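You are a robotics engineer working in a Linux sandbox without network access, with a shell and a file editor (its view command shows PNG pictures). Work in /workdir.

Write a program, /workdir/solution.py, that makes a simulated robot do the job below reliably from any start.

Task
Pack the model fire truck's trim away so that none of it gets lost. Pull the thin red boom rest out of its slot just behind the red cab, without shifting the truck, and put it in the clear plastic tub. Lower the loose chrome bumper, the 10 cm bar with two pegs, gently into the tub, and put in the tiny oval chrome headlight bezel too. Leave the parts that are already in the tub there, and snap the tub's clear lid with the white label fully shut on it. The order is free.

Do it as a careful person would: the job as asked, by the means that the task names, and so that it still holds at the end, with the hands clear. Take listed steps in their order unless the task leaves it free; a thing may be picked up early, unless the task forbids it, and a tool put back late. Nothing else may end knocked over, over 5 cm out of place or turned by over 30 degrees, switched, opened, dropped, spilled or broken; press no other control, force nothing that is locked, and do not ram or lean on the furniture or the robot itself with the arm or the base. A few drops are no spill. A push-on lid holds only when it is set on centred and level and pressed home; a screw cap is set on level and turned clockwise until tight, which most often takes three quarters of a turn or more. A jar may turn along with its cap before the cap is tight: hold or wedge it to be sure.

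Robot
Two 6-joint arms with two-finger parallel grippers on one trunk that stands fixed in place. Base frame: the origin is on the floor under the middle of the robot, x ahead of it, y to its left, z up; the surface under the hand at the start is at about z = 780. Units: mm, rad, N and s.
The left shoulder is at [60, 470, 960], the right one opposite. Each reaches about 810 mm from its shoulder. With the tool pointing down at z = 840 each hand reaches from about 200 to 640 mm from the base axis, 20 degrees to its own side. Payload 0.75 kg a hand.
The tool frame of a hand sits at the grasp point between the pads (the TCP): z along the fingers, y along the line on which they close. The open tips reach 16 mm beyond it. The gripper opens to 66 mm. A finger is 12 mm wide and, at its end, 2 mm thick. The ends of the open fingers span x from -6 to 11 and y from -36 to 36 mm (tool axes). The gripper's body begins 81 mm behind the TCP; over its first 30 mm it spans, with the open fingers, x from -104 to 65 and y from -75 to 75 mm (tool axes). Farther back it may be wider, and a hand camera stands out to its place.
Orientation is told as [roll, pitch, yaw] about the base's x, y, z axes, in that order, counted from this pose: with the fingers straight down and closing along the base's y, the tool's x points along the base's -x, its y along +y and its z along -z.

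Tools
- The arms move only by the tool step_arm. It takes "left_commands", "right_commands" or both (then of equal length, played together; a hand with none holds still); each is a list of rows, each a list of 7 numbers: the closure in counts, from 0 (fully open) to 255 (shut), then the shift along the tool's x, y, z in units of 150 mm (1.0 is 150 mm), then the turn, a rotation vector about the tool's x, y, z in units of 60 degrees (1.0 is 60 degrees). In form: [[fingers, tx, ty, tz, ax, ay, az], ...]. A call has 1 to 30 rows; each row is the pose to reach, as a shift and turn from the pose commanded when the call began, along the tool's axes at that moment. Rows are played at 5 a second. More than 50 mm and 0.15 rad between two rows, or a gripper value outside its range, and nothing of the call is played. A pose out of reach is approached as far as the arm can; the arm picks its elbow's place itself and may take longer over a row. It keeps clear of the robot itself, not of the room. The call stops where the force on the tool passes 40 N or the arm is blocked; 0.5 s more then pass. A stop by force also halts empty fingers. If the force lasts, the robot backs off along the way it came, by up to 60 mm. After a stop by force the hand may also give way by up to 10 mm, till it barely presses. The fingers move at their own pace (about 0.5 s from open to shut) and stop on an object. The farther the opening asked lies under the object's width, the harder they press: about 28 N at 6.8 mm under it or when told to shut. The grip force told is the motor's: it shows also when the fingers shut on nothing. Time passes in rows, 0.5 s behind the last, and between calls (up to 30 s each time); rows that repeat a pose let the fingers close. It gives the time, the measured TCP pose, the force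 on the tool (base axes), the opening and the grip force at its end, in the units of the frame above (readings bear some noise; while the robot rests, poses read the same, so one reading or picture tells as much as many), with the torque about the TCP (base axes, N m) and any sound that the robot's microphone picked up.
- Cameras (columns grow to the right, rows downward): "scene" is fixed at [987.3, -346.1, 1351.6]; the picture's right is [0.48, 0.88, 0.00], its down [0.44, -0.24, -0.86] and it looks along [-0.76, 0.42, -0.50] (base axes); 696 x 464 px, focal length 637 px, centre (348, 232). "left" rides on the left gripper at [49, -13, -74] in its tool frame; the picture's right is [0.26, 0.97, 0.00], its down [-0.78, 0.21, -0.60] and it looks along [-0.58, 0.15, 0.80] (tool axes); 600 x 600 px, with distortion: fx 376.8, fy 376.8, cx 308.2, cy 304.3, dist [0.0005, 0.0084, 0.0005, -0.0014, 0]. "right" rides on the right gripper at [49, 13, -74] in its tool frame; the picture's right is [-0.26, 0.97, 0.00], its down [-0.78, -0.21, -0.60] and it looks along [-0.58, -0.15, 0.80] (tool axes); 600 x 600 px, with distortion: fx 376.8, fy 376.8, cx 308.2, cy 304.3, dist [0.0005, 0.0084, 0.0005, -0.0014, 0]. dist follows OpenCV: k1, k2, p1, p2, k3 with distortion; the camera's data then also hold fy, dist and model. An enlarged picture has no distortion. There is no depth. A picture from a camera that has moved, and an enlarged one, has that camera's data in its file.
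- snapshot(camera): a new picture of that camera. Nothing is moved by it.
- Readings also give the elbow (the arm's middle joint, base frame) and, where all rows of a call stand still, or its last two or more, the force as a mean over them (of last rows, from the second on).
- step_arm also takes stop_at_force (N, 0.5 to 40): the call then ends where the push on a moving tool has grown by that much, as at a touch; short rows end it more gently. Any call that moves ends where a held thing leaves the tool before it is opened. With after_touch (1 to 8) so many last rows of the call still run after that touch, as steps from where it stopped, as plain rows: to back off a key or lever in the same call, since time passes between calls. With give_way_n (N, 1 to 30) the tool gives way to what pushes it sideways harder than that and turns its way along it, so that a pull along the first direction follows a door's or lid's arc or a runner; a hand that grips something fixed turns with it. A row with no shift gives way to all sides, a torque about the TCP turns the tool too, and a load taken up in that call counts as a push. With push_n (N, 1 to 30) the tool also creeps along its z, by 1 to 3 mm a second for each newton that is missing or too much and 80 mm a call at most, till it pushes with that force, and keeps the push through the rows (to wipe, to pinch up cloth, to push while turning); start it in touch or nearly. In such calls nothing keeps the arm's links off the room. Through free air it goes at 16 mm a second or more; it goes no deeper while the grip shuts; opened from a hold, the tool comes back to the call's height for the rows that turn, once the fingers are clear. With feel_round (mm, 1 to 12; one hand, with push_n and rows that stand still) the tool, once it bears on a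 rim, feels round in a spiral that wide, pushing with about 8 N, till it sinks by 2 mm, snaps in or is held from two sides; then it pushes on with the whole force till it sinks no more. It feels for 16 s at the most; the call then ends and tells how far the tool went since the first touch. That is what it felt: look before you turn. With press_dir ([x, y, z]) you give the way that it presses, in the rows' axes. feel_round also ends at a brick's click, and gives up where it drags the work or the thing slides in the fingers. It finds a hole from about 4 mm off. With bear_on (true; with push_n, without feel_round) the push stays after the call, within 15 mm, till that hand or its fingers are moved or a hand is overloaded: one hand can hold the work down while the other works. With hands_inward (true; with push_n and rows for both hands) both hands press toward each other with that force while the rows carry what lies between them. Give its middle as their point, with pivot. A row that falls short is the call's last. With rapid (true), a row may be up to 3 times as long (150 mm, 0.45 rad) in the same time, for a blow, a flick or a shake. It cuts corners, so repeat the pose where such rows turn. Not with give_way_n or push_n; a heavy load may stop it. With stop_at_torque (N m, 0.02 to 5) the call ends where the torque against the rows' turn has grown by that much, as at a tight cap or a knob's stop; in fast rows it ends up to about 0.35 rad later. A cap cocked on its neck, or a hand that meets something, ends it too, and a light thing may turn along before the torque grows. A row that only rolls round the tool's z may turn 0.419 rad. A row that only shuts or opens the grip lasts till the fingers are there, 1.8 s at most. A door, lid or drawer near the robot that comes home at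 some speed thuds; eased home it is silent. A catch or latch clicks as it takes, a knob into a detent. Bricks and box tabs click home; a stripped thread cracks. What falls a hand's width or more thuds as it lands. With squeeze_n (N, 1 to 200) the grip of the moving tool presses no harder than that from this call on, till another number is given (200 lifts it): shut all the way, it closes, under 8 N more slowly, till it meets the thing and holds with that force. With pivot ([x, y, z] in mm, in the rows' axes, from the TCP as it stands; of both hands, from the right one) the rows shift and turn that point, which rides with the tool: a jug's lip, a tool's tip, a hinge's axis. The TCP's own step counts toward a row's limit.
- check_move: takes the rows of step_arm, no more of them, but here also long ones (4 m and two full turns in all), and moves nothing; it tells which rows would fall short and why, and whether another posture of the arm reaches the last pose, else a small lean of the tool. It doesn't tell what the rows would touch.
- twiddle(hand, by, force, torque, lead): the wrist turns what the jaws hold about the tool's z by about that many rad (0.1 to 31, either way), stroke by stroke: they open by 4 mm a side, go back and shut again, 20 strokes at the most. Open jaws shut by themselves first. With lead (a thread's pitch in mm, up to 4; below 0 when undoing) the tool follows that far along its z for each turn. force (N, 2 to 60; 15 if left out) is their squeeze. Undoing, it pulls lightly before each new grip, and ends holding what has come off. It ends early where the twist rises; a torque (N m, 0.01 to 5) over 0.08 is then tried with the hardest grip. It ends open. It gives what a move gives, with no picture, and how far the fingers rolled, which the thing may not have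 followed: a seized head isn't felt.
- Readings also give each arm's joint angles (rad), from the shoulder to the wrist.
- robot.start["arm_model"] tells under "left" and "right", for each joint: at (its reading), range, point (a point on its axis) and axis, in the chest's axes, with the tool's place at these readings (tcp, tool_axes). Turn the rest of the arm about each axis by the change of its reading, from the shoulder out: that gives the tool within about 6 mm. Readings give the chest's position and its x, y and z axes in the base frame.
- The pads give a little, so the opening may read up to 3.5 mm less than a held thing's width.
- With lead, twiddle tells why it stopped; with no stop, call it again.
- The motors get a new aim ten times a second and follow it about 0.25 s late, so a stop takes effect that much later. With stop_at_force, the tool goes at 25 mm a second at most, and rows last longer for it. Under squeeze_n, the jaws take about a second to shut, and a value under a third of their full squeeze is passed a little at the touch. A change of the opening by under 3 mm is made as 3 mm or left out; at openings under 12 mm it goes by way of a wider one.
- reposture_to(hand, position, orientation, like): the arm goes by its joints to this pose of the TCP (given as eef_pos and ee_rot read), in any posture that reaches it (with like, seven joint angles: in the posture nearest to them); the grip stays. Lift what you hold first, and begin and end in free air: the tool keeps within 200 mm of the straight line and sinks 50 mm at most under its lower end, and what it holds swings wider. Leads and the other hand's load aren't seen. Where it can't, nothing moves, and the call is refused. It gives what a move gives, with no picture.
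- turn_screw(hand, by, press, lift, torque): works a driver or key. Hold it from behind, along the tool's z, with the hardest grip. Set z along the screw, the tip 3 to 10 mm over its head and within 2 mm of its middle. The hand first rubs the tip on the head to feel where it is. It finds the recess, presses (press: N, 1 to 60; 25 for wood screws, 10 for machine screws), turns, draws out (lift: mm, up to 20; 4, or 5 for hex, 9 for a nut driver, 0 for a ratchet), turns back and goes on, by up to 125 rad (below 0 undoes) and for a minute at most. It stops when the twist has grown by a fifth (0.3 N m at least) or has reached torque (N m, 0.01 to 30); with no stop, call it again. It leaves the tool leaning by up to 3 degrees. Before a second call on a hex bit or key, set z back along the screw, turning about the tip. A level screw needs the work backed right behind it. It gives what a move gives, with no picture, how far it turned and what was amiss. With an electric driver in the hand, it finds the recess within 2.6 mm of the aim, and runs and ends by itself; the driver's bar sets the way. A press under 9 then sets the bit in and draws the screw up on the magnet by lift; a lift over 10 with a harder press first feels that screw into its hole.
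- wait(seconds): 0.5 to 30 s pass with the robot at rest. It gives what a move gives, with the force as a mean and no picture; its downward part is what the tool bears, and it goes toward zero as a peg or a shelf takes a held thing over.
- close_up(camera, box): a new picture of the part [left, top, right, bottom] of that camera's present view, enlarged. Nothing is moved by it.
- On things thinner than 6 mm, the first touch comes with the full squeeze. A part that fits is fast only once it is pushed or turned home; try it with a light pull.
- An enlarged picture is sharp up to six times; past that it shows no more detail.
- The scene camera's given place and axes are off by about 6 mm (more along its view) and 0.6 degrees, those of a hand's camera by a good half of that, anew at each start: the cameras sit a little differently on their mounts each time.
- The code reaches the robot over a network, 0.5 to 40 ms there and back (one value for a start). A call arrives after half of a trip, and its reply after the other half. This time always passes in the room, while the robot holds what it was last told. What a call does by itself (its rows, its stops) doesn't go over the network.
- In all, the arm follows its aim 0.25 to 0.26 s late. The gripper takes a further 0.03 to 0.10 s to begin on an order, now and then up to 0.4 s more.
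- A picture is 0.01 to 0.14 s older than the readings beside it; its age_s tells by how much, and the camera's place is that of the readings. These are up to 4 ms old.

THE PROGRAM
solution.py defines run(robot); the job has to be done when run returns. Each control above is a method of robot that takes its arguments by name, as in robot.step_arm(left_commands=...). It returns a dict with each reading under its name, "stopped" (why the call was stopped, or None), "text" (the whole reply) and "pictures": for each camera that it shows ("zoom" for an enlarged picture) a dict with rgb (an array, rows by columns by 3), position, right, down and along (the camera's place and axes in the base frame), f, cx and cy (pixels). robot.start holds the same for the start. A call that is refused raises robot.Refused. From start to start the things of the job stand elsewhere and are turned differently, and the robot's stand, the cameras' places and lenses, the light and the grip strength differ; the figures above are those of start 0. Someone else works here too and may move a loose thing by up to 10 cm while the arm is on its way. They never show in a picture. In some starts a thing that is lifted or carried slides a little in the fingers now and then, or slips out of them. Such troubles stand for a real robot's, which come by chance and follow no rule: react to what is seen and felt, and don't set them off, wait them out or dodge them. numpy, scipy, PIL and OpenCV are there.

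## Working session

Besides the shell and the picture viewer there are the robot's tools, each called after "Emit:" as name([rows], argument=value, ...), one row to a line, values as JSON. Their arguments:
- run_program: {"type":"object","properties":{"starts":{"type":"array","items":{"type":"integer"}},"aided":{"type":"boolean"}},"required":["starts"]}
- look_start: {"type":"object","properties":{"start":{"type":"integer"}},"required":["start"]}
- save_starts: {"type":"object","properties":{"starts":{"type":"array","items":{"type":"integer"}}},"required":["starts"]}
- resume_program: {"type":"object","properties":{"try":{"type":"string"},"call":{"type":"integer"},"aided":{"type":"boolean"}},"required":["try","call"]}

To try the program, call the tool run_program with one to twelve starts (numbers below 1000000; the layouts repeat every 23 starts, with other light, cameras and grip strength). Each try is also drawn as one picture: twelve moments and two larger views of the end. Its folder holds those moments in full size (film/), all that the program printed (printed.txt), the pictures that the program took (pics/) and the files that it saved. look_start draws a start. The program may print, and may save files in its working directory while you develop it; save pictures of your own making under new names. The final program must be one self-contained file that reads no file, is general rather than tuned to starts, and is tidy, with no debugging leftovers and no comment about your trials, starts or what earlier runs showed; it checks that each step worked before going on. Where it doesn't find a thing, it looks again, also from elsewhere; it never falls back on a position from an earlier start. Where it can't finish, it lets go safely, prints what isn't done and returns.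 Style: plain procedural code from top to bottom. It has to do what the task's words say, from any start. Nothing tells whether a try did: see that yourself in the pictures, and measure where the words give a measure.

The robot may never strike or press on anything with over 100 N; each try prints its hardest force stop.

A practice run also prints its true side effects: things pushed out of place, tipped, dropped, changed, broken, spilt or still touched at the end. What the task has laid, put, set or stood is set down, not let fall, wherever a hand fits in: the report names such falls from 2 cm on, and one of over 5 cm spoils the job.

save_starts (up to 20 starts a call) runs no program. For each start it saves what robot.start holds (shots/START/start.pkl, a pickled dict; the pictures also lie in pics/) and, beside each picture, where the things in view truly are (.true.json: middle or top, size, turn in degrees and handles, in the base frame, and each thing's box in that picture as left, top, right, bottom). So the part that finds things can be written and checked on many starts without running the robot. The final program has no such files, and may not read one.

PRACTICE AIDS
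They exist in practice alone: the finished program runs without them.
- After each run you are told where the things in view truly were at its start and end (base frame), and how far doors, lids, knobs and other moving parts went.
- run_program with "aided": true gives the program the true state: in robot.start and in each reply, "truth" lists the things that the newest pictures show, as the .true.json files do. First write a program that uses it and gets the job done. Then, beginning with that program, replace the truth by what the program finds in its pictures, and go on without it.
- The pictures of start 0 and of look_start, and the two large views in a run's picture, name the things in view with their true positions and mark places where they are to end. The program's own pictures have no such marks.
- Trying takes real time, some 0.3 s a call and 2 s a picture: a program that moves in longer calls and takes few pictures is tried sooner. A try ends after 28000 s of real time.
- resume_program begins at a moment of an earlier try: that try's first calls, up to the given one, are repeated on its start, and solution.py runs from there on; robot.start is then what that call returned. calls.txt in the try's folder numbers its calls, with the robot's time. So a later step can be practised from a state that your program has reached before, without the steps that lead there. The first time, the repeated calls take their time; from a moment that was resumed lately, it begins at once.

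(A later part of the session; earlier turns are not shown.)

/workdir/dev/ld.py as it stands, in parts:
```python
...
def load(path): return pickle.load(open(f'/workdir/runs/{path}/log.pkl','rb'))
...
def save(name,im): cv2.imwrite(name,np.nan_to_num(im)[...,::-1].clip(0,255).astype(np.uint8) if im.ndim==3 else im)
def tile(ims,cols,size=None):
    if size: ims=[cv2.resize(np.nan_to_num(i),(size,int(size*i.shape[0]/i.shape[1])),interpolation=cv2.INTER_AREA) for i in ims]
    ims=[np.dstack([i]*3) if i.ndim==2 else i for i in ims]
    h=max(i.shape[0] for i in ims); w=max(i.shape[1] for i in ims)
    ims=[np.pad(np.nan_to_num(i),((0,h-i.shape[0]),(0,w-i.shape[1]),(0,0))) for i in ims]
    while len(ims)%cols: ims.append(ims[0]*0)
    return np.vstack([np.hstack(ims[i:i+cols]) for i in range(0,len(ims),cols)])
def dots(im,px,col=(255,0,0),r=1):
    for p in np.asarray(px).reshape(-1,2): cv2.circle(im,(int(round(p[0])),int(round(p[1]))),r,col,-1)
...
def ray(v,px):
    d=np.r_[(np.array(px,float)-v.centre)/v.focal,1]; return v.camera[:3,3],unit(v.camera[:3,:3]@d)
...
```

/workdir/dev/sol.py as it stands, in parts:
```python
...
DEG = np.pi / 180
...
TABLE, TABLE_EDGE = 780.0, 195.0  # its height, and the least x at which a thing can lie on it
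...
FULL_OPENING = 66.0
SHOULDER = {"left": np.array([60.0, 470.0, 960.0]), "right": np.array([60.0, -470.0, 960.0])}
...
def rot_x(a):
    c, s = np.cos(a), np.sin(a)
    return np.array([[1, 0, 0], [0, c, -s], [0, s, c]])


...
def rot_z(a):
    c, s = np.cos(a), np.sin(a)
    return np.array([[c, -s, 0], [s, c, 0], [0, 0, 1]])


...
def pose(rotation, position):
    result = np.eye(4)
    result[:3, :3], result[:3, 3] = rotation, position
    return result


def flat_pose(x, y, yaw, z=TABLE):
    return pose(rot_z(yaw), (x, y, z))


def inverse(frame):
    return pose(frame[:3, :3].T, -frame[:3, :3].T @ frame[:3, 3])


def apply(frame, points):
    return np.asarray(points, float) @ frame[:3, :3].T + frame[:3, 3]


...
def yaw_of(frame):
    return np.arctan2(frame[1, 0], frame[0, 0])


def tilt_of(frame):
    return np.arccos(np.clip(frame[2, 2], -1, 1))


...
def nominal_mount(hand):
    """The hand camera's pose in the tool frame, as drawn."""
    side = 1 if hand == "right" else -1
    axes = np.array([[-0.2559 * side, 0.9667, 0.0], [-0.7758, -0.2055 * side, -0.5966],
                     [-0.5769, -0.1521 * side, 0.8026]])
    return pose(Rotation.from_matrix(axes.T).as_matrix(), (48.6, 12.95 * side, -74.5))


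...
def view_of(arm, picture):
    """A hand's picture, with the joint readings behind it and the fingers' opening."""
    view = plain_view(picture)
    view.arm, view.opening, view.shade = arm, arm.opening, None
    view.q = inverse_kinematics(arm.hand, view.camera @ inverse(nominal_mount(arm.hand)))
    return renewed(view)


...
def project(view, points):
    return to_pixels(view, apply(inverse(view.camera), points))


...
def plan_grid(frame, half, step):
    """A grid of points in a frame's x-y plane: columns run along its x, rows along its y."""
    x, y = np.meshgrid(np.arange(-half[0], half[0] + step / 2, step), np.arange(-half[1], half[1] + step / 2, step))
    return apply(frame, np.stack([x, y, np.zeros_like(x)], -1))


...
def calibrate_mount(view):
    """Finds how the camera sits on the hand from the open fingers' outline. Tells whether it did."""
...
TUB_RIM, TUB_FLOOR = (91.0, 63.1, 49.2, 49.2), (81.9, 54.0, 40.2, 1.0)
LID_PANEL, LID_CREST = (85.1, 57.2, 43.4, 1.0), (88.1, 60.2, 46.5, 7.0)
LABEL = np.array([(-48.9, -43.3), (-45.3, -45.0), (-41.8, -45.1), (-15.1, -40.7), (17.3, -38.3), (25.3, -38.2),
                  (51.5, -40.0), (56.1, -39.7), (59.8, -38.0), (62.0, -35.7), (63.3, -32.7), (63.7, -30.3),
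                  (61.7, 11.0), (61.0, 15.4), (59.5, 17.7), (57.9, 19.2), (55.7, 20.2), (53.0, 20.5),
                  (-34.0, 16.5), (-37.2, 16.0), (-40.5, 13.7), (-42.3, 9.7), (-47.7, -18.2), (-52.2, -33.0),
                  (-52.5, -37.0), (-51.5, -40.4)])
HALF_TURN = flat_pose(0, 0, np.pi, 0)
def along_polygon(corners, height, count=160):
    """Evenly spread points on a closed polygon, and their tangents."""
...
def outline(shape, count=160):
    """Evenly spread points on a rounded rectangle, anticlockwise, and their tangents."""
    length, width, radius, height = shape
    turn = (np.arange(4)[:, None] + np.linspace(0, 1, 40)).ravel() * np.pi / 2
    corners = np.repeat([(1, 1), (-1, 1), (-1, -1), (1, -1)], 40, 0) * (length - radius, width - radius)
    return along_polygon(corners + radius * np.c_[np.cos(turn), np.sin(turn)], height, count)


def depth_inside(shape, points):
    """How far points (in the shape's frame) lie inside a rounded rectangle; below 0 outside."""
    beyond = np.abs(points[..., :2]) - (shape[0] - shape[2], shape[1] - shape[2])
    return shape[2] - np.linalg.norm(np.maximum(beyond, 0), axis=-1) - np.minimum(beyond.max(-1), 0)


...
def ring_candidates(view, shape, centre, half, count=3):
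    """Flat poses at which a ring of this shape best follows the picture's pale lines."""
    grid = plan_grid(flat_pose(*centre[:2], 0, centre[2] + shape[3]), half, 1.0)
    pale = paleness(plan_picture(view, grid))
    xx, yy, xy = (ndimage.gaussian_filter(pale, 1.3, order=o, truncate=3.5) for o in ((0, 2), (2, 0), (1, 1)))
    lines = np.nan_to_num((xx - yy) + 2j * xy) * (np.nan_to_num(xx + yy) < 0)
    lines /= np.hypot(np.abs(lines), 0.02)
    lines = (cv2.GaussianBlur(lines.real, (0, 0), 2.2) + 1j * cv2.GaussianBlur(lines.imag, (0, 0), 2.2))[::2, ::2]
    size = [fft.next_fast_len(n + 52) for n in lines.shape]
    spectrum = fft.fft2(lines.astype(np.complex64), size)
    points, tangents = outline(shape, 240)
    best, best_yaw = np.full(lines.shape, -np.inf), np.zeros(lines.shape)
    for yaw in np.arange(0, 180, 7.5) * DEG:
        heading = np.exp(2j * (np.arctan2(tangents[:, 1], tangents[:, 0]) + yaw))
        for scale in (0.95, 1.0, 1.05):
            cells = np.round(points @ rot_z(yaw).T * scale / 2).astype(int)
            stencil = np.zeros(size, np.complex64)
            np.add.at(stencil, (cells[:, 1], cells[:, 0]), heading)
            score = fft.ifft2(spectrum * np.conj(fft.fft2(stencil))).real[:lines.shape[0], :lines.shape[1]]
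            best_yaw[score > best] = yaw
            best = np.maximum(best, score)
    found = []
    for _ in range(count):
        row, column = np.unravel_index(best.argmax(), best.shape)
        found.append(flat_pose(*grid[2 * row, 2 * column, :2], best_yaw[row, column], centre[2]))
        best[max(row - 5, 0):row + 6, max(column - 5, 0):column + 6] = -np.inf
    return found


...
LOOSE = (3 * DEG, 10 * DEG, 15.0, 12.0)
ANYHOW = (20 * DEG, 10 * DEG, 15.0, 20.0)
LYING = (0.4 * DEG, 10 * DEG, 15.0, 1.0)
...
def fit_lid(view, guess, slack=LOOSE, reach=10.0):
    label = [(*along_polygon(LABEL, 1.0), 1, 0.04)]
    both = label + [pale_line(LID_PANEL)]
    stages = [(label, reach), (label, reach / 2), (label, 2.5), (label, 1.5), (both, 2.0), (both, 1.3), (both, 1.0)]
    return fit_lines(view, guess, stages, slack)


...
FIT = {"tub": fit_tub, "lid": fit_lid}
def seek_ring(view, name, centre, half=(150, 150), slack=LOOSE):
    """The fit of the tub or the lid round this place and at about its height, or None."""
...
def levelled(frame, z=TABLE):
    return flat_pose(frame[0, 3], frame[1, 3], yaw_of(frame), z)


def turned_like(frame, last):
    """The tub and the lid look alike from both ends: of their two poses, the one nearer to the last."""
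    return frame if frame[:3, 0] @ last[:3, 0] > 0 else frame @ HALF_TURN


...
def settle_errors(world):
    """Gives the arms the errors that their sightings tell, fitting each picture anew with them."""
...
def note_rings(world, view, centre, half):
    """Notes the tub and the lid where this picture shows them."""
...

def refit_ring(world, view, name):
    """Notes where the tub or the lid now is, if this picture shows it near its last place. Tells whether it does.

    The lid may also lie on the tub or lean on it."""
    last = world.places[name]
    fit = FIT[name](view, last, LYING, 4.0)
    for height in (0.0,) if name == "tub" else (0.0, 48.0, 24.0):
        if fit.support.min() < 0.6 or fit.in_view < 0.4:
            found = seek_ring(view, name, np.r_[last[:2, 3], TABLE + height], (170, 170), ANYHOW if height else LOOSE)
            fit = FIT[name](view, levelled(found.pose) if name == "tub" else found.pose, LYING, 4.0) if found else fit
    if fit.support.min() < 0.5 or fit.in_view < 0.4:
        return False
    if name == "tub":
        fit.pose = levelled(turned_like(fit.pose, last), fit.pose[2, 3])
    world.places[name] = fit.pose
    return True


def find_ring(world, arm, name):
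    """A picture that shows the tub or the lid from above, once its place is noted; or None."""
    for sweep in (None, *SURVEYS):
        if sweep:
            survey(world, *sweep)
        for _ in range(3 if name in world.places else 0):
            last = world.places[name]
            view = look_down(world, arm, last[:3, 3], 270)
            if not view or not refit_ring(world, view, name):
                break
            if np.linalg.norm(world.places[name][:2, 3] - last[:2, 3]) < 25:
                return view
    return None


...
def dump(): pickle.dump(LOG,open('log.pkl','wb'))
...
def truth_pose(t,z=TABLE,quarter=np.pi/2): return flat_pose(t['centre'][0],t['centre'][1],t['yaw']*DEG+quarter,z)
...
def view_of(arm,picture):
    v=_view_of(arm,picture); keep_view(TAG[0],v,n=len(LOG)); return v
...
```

```bash
cd /workdir/dev; cat ../src/*.py devlog.py > sol.py; cat > pics.py <<'E'
from ld import *
import json,re,os
def picture(f):
    j=json.load(open(f[:-4]+'.json')); j['rgb']=cv2.imread(f)[...,::-1].copy(); return j
def loadpics(run):
    cache=f'/workdir/dev/cache_{run}.pkl'
    fs=sorted(glob.glob(f'/workdir/runs/{run}/pics/*.png'))
    fs=[f for f in fs if re.search(r'_(left|right)\.png',f) and '/000_' not in f]
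    if os.path.exists(cache): arms,places=pickle.load(open(cache,'rb'))
    else:
        arms={h:SimpleNamespace(hand=h,mount=nominal_mount(h),errors=np.zeros(9),mount_known=False,opening=FULL_OPENING) for h in SHOULDER}
        w=SimpleNamespace(arms=arms,places={},sightings=[])
        for f in fs[:16]:
            arm=arms['left' if 'left' in f else 'right']; v=view_of(arm,picture(f))
            if not arm.mount_known: arm.mount_known=calibrate_mount(v)
            o,d=ray(v,v.centre+(0,-.3*377)); t=o+d*(TABLE-o[2])/d[2]
            note_rings(w,v,t,(210,260))
        print(run,'settled',settle_errors(w)); places=w.places
        pickle.dump((arms,places),open(cache,'wb'))
    V={}
    for f in fs[16:]:
        v=view_of(arms['left' if 'left' in f else 'right'],picture(f)); V[os.path.basename(f)[:-4]]=v
    return V,dict(places)
def b(x): return '<%.0f %.0f %.0f y%.0f t%.1f>'%(*x[:3,3],yaw_of(x)/DEG,tilt_of(x)/DEG)
def draw(v,poses,cols=((255,0,0),(0,255,0),(0,0,255),(255,255,0),(0,255,255),(255,0,255))):
    im=v.rgb.copy()
    for p,c in zip(poses,cols): dots(im,project(v,apply(p,outline(LID_CREST,80)[0])),c,1); dots(im,project(v,apply(p,along_polygon(LABEL,1,50)[0])),c,1)
    return im
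E
cat > t50.py <<'E'
from pics import *
V,P=loadpics('059_start4018'); print({k:b(p) for k,p in P.items()})
ims=[]
for k in('204_right','206_right','220_right','237_right'):
    v=V[k]
    for h in(0,24,48):
        t=time.time(); g=ring_candidates(v,LID_CREST,np.r_[400,-90,TABLE+h],(170,170)); t=time.time()-t
        fits=[fit_lid(v,x,ANYHOW) for x in g+[y@HALF_TURN for y in g]]; f=max(fits,key=lambda f:f.support.min())
        print(k,h,'%.2fs'%t,[b(x) for x in g],'->',b(f.pose),f.support,f.in_view)
        if h==24: ims.append(draw(v,g+[f.pose]))
save('m1.png',tile(ims,2))
E
python3 t50.py
```

```text
059_start4018 settled True
{'tub': '<403 12 780 y171 t0.0>', 'lid': '<383 -150 780 y0 t0.0>'}
204_right 0 0.07s ['<384 -158 780 y0 t0.0>', '<396 -162 780 y0 t0.0>', '<372 -160 780 y0 t0.0>'] -> <385 -161 780 y0 t0.2> [1. 1.] 0.99375
204_right 24 0.07s ['<380 -162 804 y0 t0.0>', '<392 -162 804 y0 t0.0>', '<368 -160 804 y0 t0.0>'] -> <385 -161 780 y0 t0.2> [1. 1.] 0.99375
204_right 48 0.07s ['<364 -124 828 y90 t0.0>', '<362 -198 828 y90 t0.0>', '<388 -152 828 y0 t0.0>'] -> <386 -153 830 y0 t10.1> [0.4  0.17] 0.89375
206_right 0 0.08s ['<388 -166 780 y0 t0.0>', '<376 -166 780 y0 t0.0>', '<412 -166 780 y0 t0.0>'] -> <385 -162 780 y0 t0.4> [0.95 0.89] 0.659375
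206_right 24 0.07s ['<372 -164 804 y0 t0.0>', '<402 -138 804 y82 t0.0>', '<360 -160 804 y0 t0.0>'] -> <385 -162 780 y0 t0.4> [0.95 0.89] 0.659375
206_right 48 0.06s ['<354 -162 828 y0 t0.0>', '<366 -162 828 y0 t0.0>', '<396 -220 828 y90 t0.0>'] -> <367 -166 832 y1 t21.0> [0.4  0.63] 0.45
220_right 0 0.08s ['<404 -78 780 y172 t0.0>', '<392 -80 780 y165 t0.0>', '<400 -62 780 y172 t0.0>'] -> <402 -86 810 y-8 t29.1> [1. 1.] 0.953125
220_right 24 0.07s ['<398 -80 804 y172 t0.0>', '<410 -78 804 y172 t0.0>', '<382 -78 804 y172 t0.0>'] -> <402 -86 810 y-8 t29.1> [1. 1.] 0.953125
220_right 48 0.07s ['<404 10 828 y172 t0.0>', '<402 -82 828 y172 t0.0>', '<384 -78 828 y172 t0.0>'] -> <400 -84 836 y165 t21.2> [0.23 0.22] 0.940625
237_right 0 0.07s ['<406 -78 780 y172 t0.0>', '<400 -62 780 y172 t0.0>', '<394 -80 780 y165 t0.0>'] -> <392 -81 784 y-6 t8.2> [0.39 0.18] 1.0
237_right 24 0.06s ['<400 -82 804 y172 t0.0>', '<412 -78 804 y172 t0.0>', '<388 -80 804 y172 t0.0>'] -> <390 -78 807 y167 t10.8> [0.11 0.37] 0.965625
237_right 48 0.06s ['<404 10 828 y172 t0.0>', '<402 -82 828 y172 t0.0>', '<376 -50 828 y82 t0.0>'] -> <401 -84 837 y166 t20.3> [0.21 0.23] 0.928125
```

View /workdir/dev/m1.png

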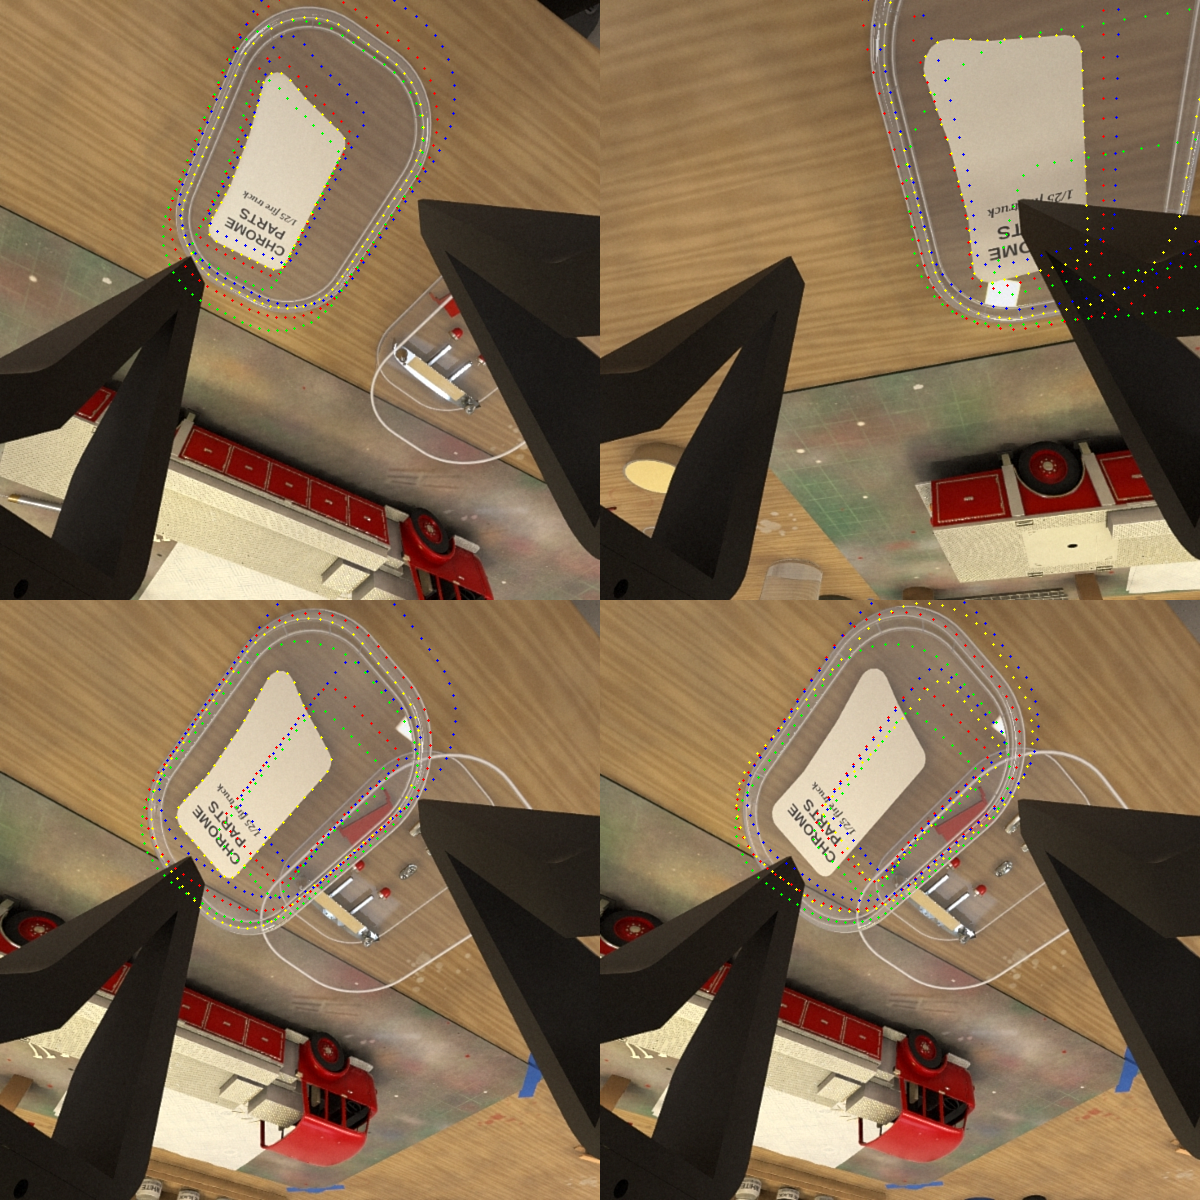

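```bash
cd /workdir; grep -n "seek_ring\|ring_candidates\|note_rings" src/*.py; sed -n 24,93p src/75_plan.py; sed -n 1,9p src/80_parts.py; sed -n 25,150p src/80_parts.py
```

```text
src/30_rim.py:46:def ring_candidates(view, shape, centre, half, count=3):
src/50_calib.py:8:def seek_ring(view, name, centre, half=(150, 150), slack=LOOSE):
src/50_calib.py:10:    guesses = ring_candidates(view, TUB_RIM if name == "tub" else LID_CREST, centre, half)
src/50_calib.py:111:def note_rings(world, view, centre, half):
src/50_calib.py:114:        fit = seek_ring(view, name, centre, half)
src/50_calib.py:145:                note_rings(world, views[-1], target, (190, 260))
src/50_calib.py:159:                    note_rings(world, look_from(world, arm, tool), target, (210, 260))
src/70_seek.py:31:            found = seek_ring(view, name, np.r_[last[:2, 3], TABLE + height], (170, 170), ANYHOW if height else LOOSE)
src/70_seek.py:60:    fit = seek_ring(view, "tub", place)
def clearance(world, points):
    """How far these points stay from the tub and the truck."""
    local = apply(inverse(world.places["tub"]), points)
    beside = -depth_inside(TUB_RIM, local) + 7 * np.clip(1 - local[:, 2] / 40, 0, 1) - 1
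    gap = np.maximum(beside, local[:, 2] - TUB_HEIGHT).min()
    local = apply(inverse(world.truck), points)
    return min(gap, np.maximum(TRUCK_BOX[0] - local, local - TRUCK_BOX[1]).max(1).min())


def strain(arm, tool):
    """How awkward a pose is for the arm, with room to rise from it; infinite beyond its reach."""
    if not (reachable(arm, tool) and reachable(arm, shifted(tool, 30 * UP))):
        return np.inf
    return max(np.linalg.norm(wrist_of(arm.hand, tool)) - 555, 0) / 15 + 0.2 * abs(joints_for(arm, tool)[5])


def fingertips_for(world, point, run_up):
    """The arm and the tool pose that best bring shut fingertips to this point, from one that lies `run_up` off it."""
    options = []
    for arm, lean in product(arms_for(world, point), (0, 8, 16, 24, 32)):
        tool = tool_at(point, bearing(arm, point), lean * DEG, bearing(arm, point))
        options.append((max(strain(arm, tool), strain(arm, shifted(tool, run_up))) + 30 * tool[2, 2], arm, tool))
    return min(options, key=lambda option: option[0])[1:]


def hover_over(tool):
    """The pose above a grip from which the camera sees what is to be gripped."""
    return shifted(tool, 10 * tool[:3, 0] * (1, 1, 0) + (TABLE + HOVER - apply(tool, PADS)[2]) * UP)


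def grasps(world, arm, name, place, grip):
    """This arm's ways to make a grip on a part that lies on the table, each with its cost, tool pose and way in."""
    hand, open_hand, spot = hand_points(grip.opening), hand_points(FULL_OPENING), place @ grip.spot
    for yaw, (lean, toward) in product((yaw_of(spot), yaw_of(spot) + np.pi), LEANS):
        tool = tool_at(spot[:3, 3], yaw, lean, yaw + toward)
        slope = abs(tool[2, 1])
        tool = shifted(tool, (max(grip.depth, slope * grip.width / 2) + 5 * abs(tool[2, 0])) * UP)
        if slope * grip.width < 0.55 * LOOKS[name].face and reachable(arm, tool) and reachable(arm, hover_over(tool)):
            for straight, way in enumerate((outward_and_down(arm, tool), tool[:3, 2])):
                path = [apply(shifted(tool, -back * way), hand) for back in (0, 12, 24, RUN_UP)]
                gap = clearance(world, np.vstack(path + [apply(hover_over(tool), open_hand)]))
                cost = lean / (8 * DEG) + 12 * slope + 2 * straight + 0.3 * abs(joints_for(arm, tool)[5])
                if gap > -4:
                    yield SimpleNamespace(cost=cost + 1.5 * max(7 - gap, 0), arm=arm, grip=grip, tool=tool, way=way)


def hull_of(name):
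    """Points round a part, in its own frame."""
    thing = LOOKS[name]
    rim = np.vstack([along_polygon(shape, 0.0, int(cv2.arcLength(shape.astype(np.float32), True) / 6) + 4)[0]
                     for shape in thing.bulk])
    return np.vstack([rim, rim + thing.face * UP])


def room_round(cells, room, points):
    """For each of these cells of the floor's map, the least room that is left at the points round it.

    A point's third number is the room that it has on top of the map's."""
    x, y, extra = np.unique(np.round(points).astype(int), axis=0).T
    wide = np.pad(room.astype(np.float32), 100, mode="edge")
    spots = (cells[:, 1:] + 100) * wide.shape[1] + cells[:, :1] + 100 + (y * wide.shape[1] + x)
    return (wide.take(spots, mode="clip") + extra.astype(np.float32)).min(1)


def load_of(name, tool, place, width):
    """A held thing: where it came from, its pose in the tool frame, its width and the opening that frees it."""
    return SimpleNamespace(name=name, source=place, held=inverse(tool) @ place, width=width,
                           release=max(width + 7, 13.0))




# ---------------------------------------------------------------- packing the parts

SLOT_TILT, PLATE = 47 * DEG, 3.0
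STRIP_END = 26.3                # from the bumper's middle, as the hand that holds it sees it
ROLLED_OVER = 12.0              # how much lower a part hangs when it has rolled over in the fingers


def let_go(arm, opening):
    """Opens the fingers a little and draws them straight up."""
    set_fingers(arm, opening)
    arm.load = None
    now = tool_now(arm)
    move(arm, shifted(now, 12 * UP), step=4, rest=0, free=False)
    move(arm, shifted(now, max(30.0, TABLE + HOVER + 10 - apply(now, PADS)[2]) * UP), step=15)


def best_grasp(world, name, place):
    """The grasp that best suits both the picking up and the setting down in the tub; or None."""
    plans = []
    arms = arms_for(world, world.places["tub"][:3, 3])
    for (far, arm), (rank, grip) in product(enumerate(arms), enumerate(GRIPS[name])):
        for plan in sorted(grasps(world, arm, name, place, grip), key=lambda each: each.cost)[:4]:
            plan.cost += 20 * far + 9 * min(rank, 1)
            plans.append(plan)
    best = None
    for plan in sorted(plans, key=lambda each: each.cost):
        if not best or plan.cost < best.cost:
            spot = resting_place(world, plan.arm, load_of(name, plan.tool, place, plan.grip.width))
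            plan.cost += spot[0] if spot else 100
            best = plan if not best or plan.cost < best.cost else best
    return best


def grip_lying(world, name, place):
    """Grips a part that lies at about this place, after a last look. Gives the arm that holds it, or None."""
    for _ in range(4):
        plan = best_grasp(world, name, place)
        if not plan:
            return None
        view = look_from(world, plan.arm, hover_over(plan.tool))
        seen = confirm(world, view, name, place[:3, 3], (110, 110))
        if seen is None:
            return None
        arm, grip, planned = plan.arm, plan.grip, place
        turn = wrap(yaw_of(seen) - yaw_of(planned), LOOKS[name].turn)
        place = world.last_seen = flat_pose(*seen[:2, 3], yaw_of(planned) + turn)
        if np.linalg.norm(place[:2, 3] - planned[:2, 3]) < 4 and abs(turn) < 10 * DEG:
            set_fingers(arm, grip.opening)
            tool = place @ inverse(planned) @ plan.tool
            if arrive(arm, shifted(tool, 1.5 * UP), plan.way, tries=2, short=4.0):
                nudge(arm, (fingers_off(arm, tool)[2] + grip.depth - 2) * UP, step=2)
                if take(arm, name, place, grip.width):
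                    arm.load.held[1, 3] = 0.0
                    return arm
            let_go(arm, grip.opening)
    return None


def slot_grasp(slot):
    """The tool pose that pinches the boom rest's near horn, slanting in from the front with the camera on top."""
    rotation = slot[:3, :3] @ rot_y(-SLOT_TILT) @ TOOL_DOWN @ rot_z(np.pi)
    return pose(rotation, apply(slot, (-13.5, 0, HORN_TOP - 5)) - rotation @ PADS)


def see_slot(world, slot, back, up):
    """Looks along the boom rest from this far behind and above its grip. Gives the arm, and its pose or None."""
    arm = arms_for(world, slot[:3, 3])[0]
    tool = slot_grasp(slot)
    tool = shifted(tool, up * UP - back * slot[:3, 0] - arm.mount[1, 3] * tool[:3, 1])
    view = look_from(world, arm, tool)
    return arm, confirm(world, view, "boom rest in its slot", slot[:3, 3], (90, 130), np.arange(-30, 31, 5) * DEG)


def find_truck(world):
    """Notes where the boom rest stands on the truck, which is beside the cab's red roof. Tells whether it does."""
    for sweep in (None, *SURVEYS[1:]):
        if sweep:
            survey(world, *sweep)
        score, cab = max((matches(view, "cab", np.r_[650, view.camera[1, 3], TABLE], (130, 300), [0.0])[0]
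                          for view in world.views), key=lambda match: match[0])
        for side in (-60, 60) if score > LOOKS["cab"].sure else ():
            slot = see_slot(world, shifted(cab, (18, side, 0)), 40, 90)[1]
            if slot is not None and 35 < np.linalg.norm(slot[:2, 3] - cab[:2, 3]) < 120:
                world.truck = slot
                return True
    return False


def grip_in_slot(world):
    """Pinches the boom rest where it stands, after a last look. Gives the arm that holds it, or None."""
    for _ in range(3):
        planned = world.truck
        arm, slot = see_slot(world, planned, 35, 50)
        if slot is None:
            return None
        world.truck = slot
        if np.linalg.norm(slot[:2, 3] - planned[:2, 3]) < 4:
            set_fingers(arm, 14.0)
            tool = slot_grasp(slot)
            upright = slot @ pose(rot_x(np.pi / 2), (0, PLATE / 2, HORN_TOP - 18.2))
            way = unit(0.6 * slot[:3, 0] - 0.8 * UP)
            if arrive(arm, tool, way, tries=2) and take(arm, "boom rest", upright, PLATE):
                return arm
            let_go(arm, 14.0)
    return None


def carrying_height(arm, tool):
    """The TCP's height at which the load, held like this, passes over the tub."""
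    lowest = apply(tool @ arm.load.held, hull_of(arm.load.name))[:, 2].min()
    return TABLE + HOVER + tool[2, 3] - lowest


def lift_off_table(world, arm, hull):
    """Slowly raises the load, which these points enclose, by a little and takes it out from under the tub's rim."""
    start, tub = tool_now(arm), world.places["tub"]
    points = apply(start, np.vstack([apply(arm.load.held, hull), hand_points(arm.opening)[:4]]))
    depths = depth_inside(TUB_RIM, apply(inverse(tub), points))
    aside = unit((points[depths.argmax()] - tub[:3, 3]) * (1, 1, 0)) * np.clip(depths.max() + 18, 0, 25)
    move(arm, shifted(start, 10 * UP), shifted(start, 12 * UP + aside), step=4, rest=0, free=False)


def lift_clear(world, arm):
    """Lifts a part off the table, or straight out of its slot and away from the truck. Tells whether it is held."""
    start = tool_now(arm)
    if start[2, 3] < TABLE + HOVER:
        lift_off_table(world, arm, hull_of(arm.load.name))
    else:
        move(arm, shifted(start, 30 * UP), step=2.5, rest=0, free=False)
        if holding(arm):
            move(arm, shifted(start, 42 * UP), shifted(start, 42 * UP - 100 * world.truck[:3, 0]), step=12)
    return holding(arm)
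```

```bash
cd /workdir; cat src/60_parts.py
```

```text
# ---------------------------------------------------------------- the parts' looks
# A part is known by its shape from above, at the height of its upper face. Its frame lies on the
# table under the place where it is gripped, with x along its length.

def box(left, right, near, far):
    return np.array([(left, near), (right, near), (right, far), (left, far)], float)


def mirrored(half):
    """The polygon of which this is the half with x above 0."""
    return np.vstack([half, np.array(half)[::-1] * (-1, 1)]).astype(float)


def strangeness(plan, step, level=0.35):
    """From 0 to 1, how much each point of a plan picture differs from the surface round it; NaN where unseen."""
    red, green, blue = np.log(plan + 20).transpose(2, 0, 1)
    unseen = np.isnan(red)
    apart = np.zeros(unseen.shape, np.float32)
    if unseen.all():
        return apart + np.nan
    every = max(1, round(1.5 / step))
    for feature, weight in ((green, 0.8), (blue - red, 1.3), (red - green, 1.0)):
        feature = np.where(unseen, 0, feature - np.nanmedian(feature))
        coarse = cv2.medianBlur(np.clip(128 + 70 * feature[::every, ::every], 0, 255).astype(np.uint8), 31)
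        ground = cv2.resize((coarse.astype(np.float32) - 128) / 70, feature.shape[::-1])
        apart += (weight * (feature - ground)) ** 2
    return np.where(unseen, np.nan, apart ** 2 / (apart ** 2 + level ** 4))


def redness(plan, step=None):
    return np.clip((np.log((plan[..., 0] + 20) / (plan[..., 1] + 20)) - 0.5) / 0.3, 0, 1)


def chromeness(plan, step):
    blueness = np.clip((np.log((plan[..., 2] + 20) / (plan[..., 0] + 20)) - 0.2) / 0.2, 0, 1)
    return strangeness(plan, step) * (1 - redness(plan)) * (1 - blueness)


def look(shapes, face, cue, turn, step, sure, bulk=None):
    """Polygons at a height that show by a cue and look the same again after `turn` degrees.

    They are sought in cells of `step` mm, and a score over `sure` in an enlarged picture proves them.
    bulk is the room that the thing takes, where that is more than shows."""
    return SimpleNamespace(shapes=shapes, face=face, cue=cue, turn=turn * DEG, step=step, sure=sure,
                           bulk=bulk or shapes, radius=np.linalg.norm(np.vstack(shapes), axis=1).max())


HORN_TOP = 88.0
LOOKS = {
    "bumper": look([mirrored([(0, -7.3), (20, -6.6), (30, -5.5), (40, -2.8), (45, 1.5), (48, 5.5), (45, 7.3)]),
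                    box(10.3, 13.3, 7, 29), box(-13.3, -10.3, 7, 29)], 7.5, chromeness, 360, 1.5, 0.36),
    "bumper on its front": look([box(-47, 47, -5, 5)], 9.0, chromeness, 180, 1.5, 0.5,
                                [mirrored([(38, -17), (48, -5), (48, 5), (38, 17)])]),
    "bezel": look([outline((7.5, 3.75, 3.74, 0), 24)[0][:, :2]], 3.5, chromeness, 180, 1.0, 0.62),
    "boom rest": look([mirrored([(18, -8.8), (18, 6), (21, 9), (21, 18.2), (18, 18.2), (17, 8.8)])],
                      3.0, redness, 360, 1.5, 0.6),
    "boom rest in its slot": look([box(-26.5, 21, -1.5, 1.5)], HORN_TOP, redness, 360, 1.0, 0.65),
    "cab": look([box(-45, 45, -40, 40)], 95.0, redness, 180, 4.0, 0.5)}


def drawn(polygon, yaw, step, radius):
    """A square mask, 2 * radius + 1 cells wide, of this polygon turned by yaw."""
    fine = np.zeros((4 * (2 * radius + 1),) * 2, np.uint8)
    corners = 4 * (polygon @ rot_z(yaw)[:2, :2].T / step + radius) + 1.5
    cv2.fillPoly(fine, [np.round(corners * 16).astype(np.int32)], 255, shift=4)
    return cv2.resize(fine, None, fx=0.25, fy=0.25, interpolation=cv2.INTER_AREA).astype(np.float32) / 255


def matches(view, name, centre, half, yaws=None, step=None, count=1):
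    """The places round `centre` where each piece of this thing stands out best, as (score, pose), best first."""
    thing = LOOKS[name]
    step = step or thing.step
    yaws = np.arange(0, thing.turn, min(5.0 * step / thing.radius, 30 * DEG)) if yaws is None else yaws
    grid = plan_grid(flat_pose(*centre[:2], 0, centre[2] + thing.face), half, step)
    shown = np.nan_to_num(thing.cue(plan_picture(view, grid), step), nan=0.3).astype(np.float32)
    best, best_yaw = np.full(shown.shape, -1.0), np.zeros(shown.shape)
    for yaw in yaws:
        pieces = [drawn(shape, yaw, step, int((thing.radius + 6) / step)) for shape in thing.shapes]
        score = 1.0
        for piece in pieces:
            around = (1 - np.max(pieces, 0)) * (ndimage.distance_transform_edt(piece < 0.5) * step < 5)
            stencil = (piece / piece.sum() - around / around.sum()).astype(np.float32)
            contrast = cv2.filter2D(shown, -1, stencil, borderType=cv2.BORDER_REPLICATE)
            score = score * np.maximum(contrast, 0) ** (1 / len(pieces))
        best_yaw[score > best] = yaw
        best = np.maximum(best, score)
    found = []
    for _ in range(count):
        row, column = np.unravel_index(best.argmax(), best.shape)
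        found.append((float(best[row, column]), flat_pose(*grid[row, column, :2], best_yaw[row, column], centre[2])))
        best[np.linalg.norm(grid - grid[row, column], axis=-1) < thing.radius + 8] = -1
    return found


def match_closely(view, name, guess):
    """The score and the pose of a thing near this guess, to a fraction of a millimetre."""
    thing = LOOKS[name]
    half = (thing.radius + 16,) * 2
    yaws = yaw_of(guess) + np.linspace(-1, 1, 17) * min(8.0 / thing.radius, 40 * DEG)
    return matches(view, name, guess[:3, 3], half, yaws, max(0.25, thing.radius / 120))[0]


FLOOR_HALF = (100, 72)
FLOOR_CELLS = plan_grid(np.eye(4), FLOOR_HALF, 1.0)


def contents_of(tub, views):
    """Which cells of the tub's floor are taken. Glints differ from picture to picture, and so drop out."""
    grid = apply(shifted(tub, 4 * UP), FLOOR_CELLS)
    on_floor = depth_inside(TUB_FLOOR, FLOOR_CELLS) > 1.5
    layers = []
    for view in views:
        strange = strangeness(np.where(on_floor[..., None], plan_picture(view, grid), np.nan), 1.0, 0.15)
        layers.append(np.isnan(strange) | ndimage.binary_dilation(strange > 0.5, iterations=2))
    return ndimage.binary_opening(np.all(layers, 0) & on_floor, iterations=2)
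```

```bash
cd /workdir; python3 - <<'E'
def sub(path, old, new):
    s=open(path).read(); assert s.count(old)==1,(path,old,s.count(old)); open(path,'w').write(s.replace(old,new))
sub('src/30_rim.py','''def ring_candidates(view, shape, centre, half, count=3):
    """Flat poses at which a ring of this shape best follows the picture's pale lines."""
    grid = plan_grid(flat_pose(*centre[:2], 0, centre[2] + shape[3]), half, 1.0)
''','''def ring_candidates(view, shape, plane, half, count=3):
    """Poses in this plane at which a ring of this shape best follows the picture's pale lines."""
    grid = plan_grid(plane @ flat_pose(0, 0, 0, shape[3]), half, 1.0)
''')
sub('src/30_rim.py','''        found.append(flat_pose(*grid[2 * row, 2 * column, :2], best_yaw[row, column], centre[2]))
''','''        found.append(plane @ flat_pose(2 * column - half[0], 2 * row - half[1], best_yaw[row, column], 0))
''')
sub('src/50_calib.py','''def seek_ring(view, name, centre, half=(150, 150), slack=LOOSE):
    """The fit of the tub or the lid round this place and at about its height, or None."""
    guesses = ring_candidates(view, TUB_RIM if name == "tub" else LID_CREST, centre, half)
''','''def seek_ring(view, name, plane, half=(150, 150), slack=LOOSE):
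    """The fit of the tub or the lid round this frame's origin and about in its plane, or None."""
    guesses = ring_candidates(view, TUB_RIM if name == "tub" else LID_CREST, plane, half)
''')
sub('src/50_calib.py','''        fit = seek_ring(view, name, centre, half)
''','''        fit = seek_ring(view, name, flat_pose(*centre[:2], 0), half)
''')
sub('src/70_seek.py','''    fit = seek_ring(view, "tub", place)
''','''    fit = seek_ring(view, "tub", flat_pose(*place[:2], 0))
''')
sub('src/70_seek.py','''def refit_ring(world, view, name):
    """Notes where the tub or the lid now is, if this picture shows it near its last place. Tells whether it does.

    The lid may also lie on the tub or lean on it."""
    last = world.places[name]
    fit = FIT[name](view, last, LYING, 4.0)
    for height in (0.0,) if name == "tub" else (0.0, 48.0, 24.0):
        if fit.support.min() < 0.6 or fit.in_view < 0.4:
            found = seek_ring(view, name, np.r_[last[:2, 3], TABLE + height], (170, 170), ANYHOW if height else LOOSE)
''','''def resting_planes(world, name):
    """Where the tub or the lid may rest, as (plane, range, slack); the lid may also lie on the tub or lean on it."""
    last, tub = world.places[name], world.places["tub"]
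    yield flat_pose(*last[:2, 3], 0), (170, 170), LOOSE
    if name == "lid":
        yield flat_pose(*last[:2, 3], 0, TABLE + TUB_RIM[3]), (170, 170), ANYHOW
        for slope, (point, along) in product((27 * DEG, 15 * DEG, 42 * DEG), zip(*outline(TUB_RIM, 12))):
            ramp = pose(rot_z(np.arctan2(along[1], along[0])) @ rot_x(slope), point)
            yield tub @ ramp @ flat_pose(0, -50, 0, 0), (140, 140), ANYHOW


def refit_ring(world, view, name):
    """Notes where the tub or the lid now is, if this picture shows it near its last place. Tells whether it does."""
    last = world.places[name]
    fit = FIT[name](view, last, LYING, 4.0)
    for plane, half, slack in resting_planes(world, name):
        if fit.support.min() < 0.6 or fit.in_view < 0.4:
            found = seek_ring(view, name, plane, half, slack)
''')
E
cd dev; cat ../src/*.py devlog.py > sol.py; cat > t51.py <<'E'
from pics import *
V,P=loadpics('059_start4018')
for k in('220_right','228_left','233_right','235_right','237_right','245_left','250_right','252_right','254_right','262_left','269_right','272_right','241_left'):
    w=SimpleNamespace(places={'tub':P['tub'],'lid':flat_pose(400,-90,0)}); t=time.time()
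    r=refit_ring(w,V[k],'lid'); t=time.time()-t
    n=sum(seek_ring(V[k],'lid',*a) is not None for a in resting_planes(w,'lid'))
    print(k,r,b(w.places['lid']),'%.1fs'%t,'planes that find it',n)
E
python3 t51.py
```

```text
220_right True <402 -86 810 y-8 t29.1> 1.4s planes that find it 11
228_left True <397 -78 827 y-8 t28.7> 1.6s planes that find it 4
233_right True <402 -86 810 y-8 t28.8> 0.5s planes that find it 13
235_right True <402 -86 809 y-8 t29.1> 1.2s planes that find it 7
237_right True <402 -86 810 y-8 t29.1> 1.3s planes that find it 12
245_left True <402 -86 810 y-8 t28.9> 1.0s planes that find it 3
250_right True <402 -86 810 y-8 t29.5> 0.4s planes that find it 11
252_right True <402 -86 810 y-8 t29.1> 0.6s planes that find it 9
254_right True <402 -86 810 y-8 t29.1> 1.2s planes that find it 10
262_left True <401 -85 811 y-8 t28.9> 0.9s planes that find it 3
269_right True <402 -86 810 y-8 t28.8> 1.0s planes that find it 4
272_right True <402 -86 810 y-8 t29.1> 1.1s planes that find it 11
241_left False <400 -90 780 y0 t0.0> 2.5s planes that find it 0
```

```bash
cd /workdir; python3 - <<'E'
s=open('src/70_seek.py').read()
a=s.index('def refit_ring'); b=s.index('def find_ring')
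s=s[:a]+'''def refit_ring(world, view, name):
    """Notes where the tub or the lid now is, if this picture shows it near its last place. Tells whether it does."""
    def merit(each):
        return each.support.min() * (each.in_view >= 0.4)

    last = world.places[name]
    fit = FIT[name](view, last, LYING, 4.0)
    for plane, half, slack in resting_planes(world, name):
        found = merit(fit) < 0.8 and seek_ring(view, name, plane, half, slack)
        if found:
            again = FIT[name](view, levelled(found.pose) if name == "tub" else found.pose, LYING, 4.0)
            fit = max(fit, again, key=merit)
    if merit(fit) < 0.5:
        return False
    if name == "tub":
        fit.pose = levelled(turned_like(fit.pose, last), fit.pose[2, 3])
    world.places[name] = fit.pose
    return True


'''+s[b:]
open('src/70_seek.py','w').write(s)
E
cd dev; cat ../src/*.py devlog.py > sol.py; python3 t51.py | cut -c1-60 | head -4; cd ..; python3 - <<'E'
import glob,re,collections
c=collections.Counter(); n=collections.Counter()
for d in sorted(glob.glob('runs/*/trace.txt')):
    L=open(d).read().split('\n')
    if any('DROPPED' in l for l in L): continue
    name=None
    for l in L:
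        m=re.search(r' take \w+ ([a-z ]+?) <.*-> True',l)
        if m: name=m.group(1); n[name]+=1
        if 'left the tool' in l:
            c[name]+=1
            if name!='lid': print(d,name,l[:20])
print(c,n)
E
grep -l "slipped" runs/*/printed.txt | xargs grep -c "slipped"| tr '\n' ' '
```

```text
220_right True <402 -86 810 y-8 t29.1> 1.3s planes that find
228_left True <397 -78 827 y-8 t28.7> 7.8s planes that find 
233_right True <402 -86 810 y-8 t28.8> 0.5s planes that find
235_right True <402 -86 809 y-8 t29.1> 8.2s planes that find
runs/022_start4/trace.txt bezel  233   484s      !! 
runs/022_start4/trace.txt bezel  276   563s      !! 
runs/022_start5/trace.txt bumper   74   176s      !! 
runs/022_start5/trace.txt bumper  108   250s      !! 
runs/043_start1003/trace.txt bumper  116   198s     !! s
runs/043_start3001/trace.txt boom rest  159   251s     !! s
runs/043_start3004/trace.txt bumper   87   156s     !! s
runs/045_start3005/trace.txt None  107   193s       !!
Counter({'lid': 15, 'bumper': 4, 'bezel': 2, 'boom rest': 1, None: 1}) Counter({'lid': 85, 'bumper': 81, 'bezel': 76, 'boom rest': 75})
runs/059_start4012/printed.txt:1 runs/059_start4017/printed.txt:1 runs/059_start4018/printed.txt:2 runs/059_start4022/printed.txt:1 runs/060_start4018/printed.txt:1 
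```

```bash
cd /workdir; sed -n '/^def hand_points/,/^def /p' src/25_hand.py; grep -n "FINGER_HULL *=\|^BODY\|^PADS\|^TIP\|^RUN_UP\|^NEAREST\|^TABLE_EDGE" -A3 src/*.py | cut -d: -f3- | head -30; sed -n '/^def outward_and_down/,/^def bear_down/p' src/40_move.py; python3 - <<'E'
import sys; sys.path.insert(0,'dev')
from ld import *
for p in sorted(glob.glob('runs/04[2-5]*/log.pkl')):
    o=[]
    for e in pickle.load(open(p,'rb')):
        if e['tag']=='dropped':
            t=e['truth']; B=t['chrome bumper']; T=t['parts tub']
            d=depth_inside(TUB_RIM,apply(inverse(truth_pose(T)),np.array(B['centre'])))
            o.append('d%.0f z%.0f t%d'%(d,B['centre'][2],B['tilt']))
    if o: print(p.split('/')[1],o)
print(B)
E
```

```text
def hand_points(opening):
    """Points on the outside of the fingers and of the gripper's body (tool frame)."""
    tip, middle, root = FINGER_HULL.reshape(3, 4, 3)
    rings = ([tip + share * (middle - tip) for share in np.linspace(0, 1, 13)]
             + [middle + share * (root - middle) for share in (0.25, 0.5, 0.75, 1.0)])
    finger = np.vstack(rings) + (0, opening / 2, 0)
    return np.vstack([finger, finger * (1, -1, 1), BODY])


def finger_edges(hand, opening):
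NEAREST = 250.0                 # least x at which a hand keeps well clear of the trunk
src/10_geom.py-24-TOOL_DOWN = np.diag([-1.0, 1.0, -1.0])
TIP = 16.0                      # fingertips beyond the TCP
PADS = np.array([3.0, 0.0, TIP])  # middle of the fingertips in the tool frame
src/10_geom.py-27-FULL_OPENING = 66.0
 np.array([60.0, -470.0, 960.0])}
 "left"}
--
FINGER_HULL = np.array([(x, y, z) for z, xs, thick in ((16.4, (-2.2, 8.2), 1.8), (-30, (-12.5, 19.5), 17.5),
src/25_hand.py-7-                                                       (-55, (-24, 29), 27)) for x in xs for y in (0, thick)], float)
src/25_hand.py-8-
BODY = np.array([(x, y, z) for x in np.linspace(-104, 65, 8) for y in np.linspace(-75, 75, 7) for z in (-81, -111)])
src/25_hand.py-10-
src/25_hand.py-11-

--
RUN_UP = 34.0
src/40_move.py-9-SMALL_TURN = np.array([0.7, 1.5, 2.5, 2.0, 2.0, 3.0]) * 1e-3
src/40_move.py-10-
src/40_move.py-11-
def outward_and_down(arm, goal):
    """A way in on which waist, shoulder and elbow all keep turning, so that none of them sticks."""
    return rot_z(bearing(arm, goal[:3, 3])) @ unit(np.array([0.62, 0.16, -0.77]))


def fingers_off(arm, goal):
    return apply(goal, PADS) - apply(tool_now(arm), PADS)


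def nudge(arm, shift, step=5.0, rest=2):
    """Shifts the aim as it stands, which keeps the lag of a move that goes on the same way."""
    count = int(np.linalg.norm(shift) / step) + 1
    return play(arm, [shifted(arm.aim, shift * min(k / count, 1)) for k in range(1, count + rest + 1)])


def arrive(arm, goal, way=None, within=1.2, tries=3, short=0.0):
    """Brings the fingertips to a pose in ever shorter steps. Tells whether they came near enough.

    A surface may hold them up by `short` mm."""
    way = outward_and_down(arm, goal) if way is None else way
    for _ in range(tries):
        if (move(arm, shifted(goal, -RUN_UP * way), step=25) or move(arm, shifted(goal, -20 * way), step=5, rest=2)
                or any(nudge(arm, share * fingers_off(arm, goal)) for share in (0.45, 0.55, 1.0))):
            return False
        off = fingers_off(arm, goal)
        miss = np.linalg.norm(off + np.clip(-off[2], 0, short) * UP)
        if miss < within:
            break
    return bool(miss < within + 1.5)


def bear_down(arm, q, force, rows=4):Traceback (most recent call last):
  File "<stdin>", line 11, in <module>
NameError: name 'B' is not defined
```

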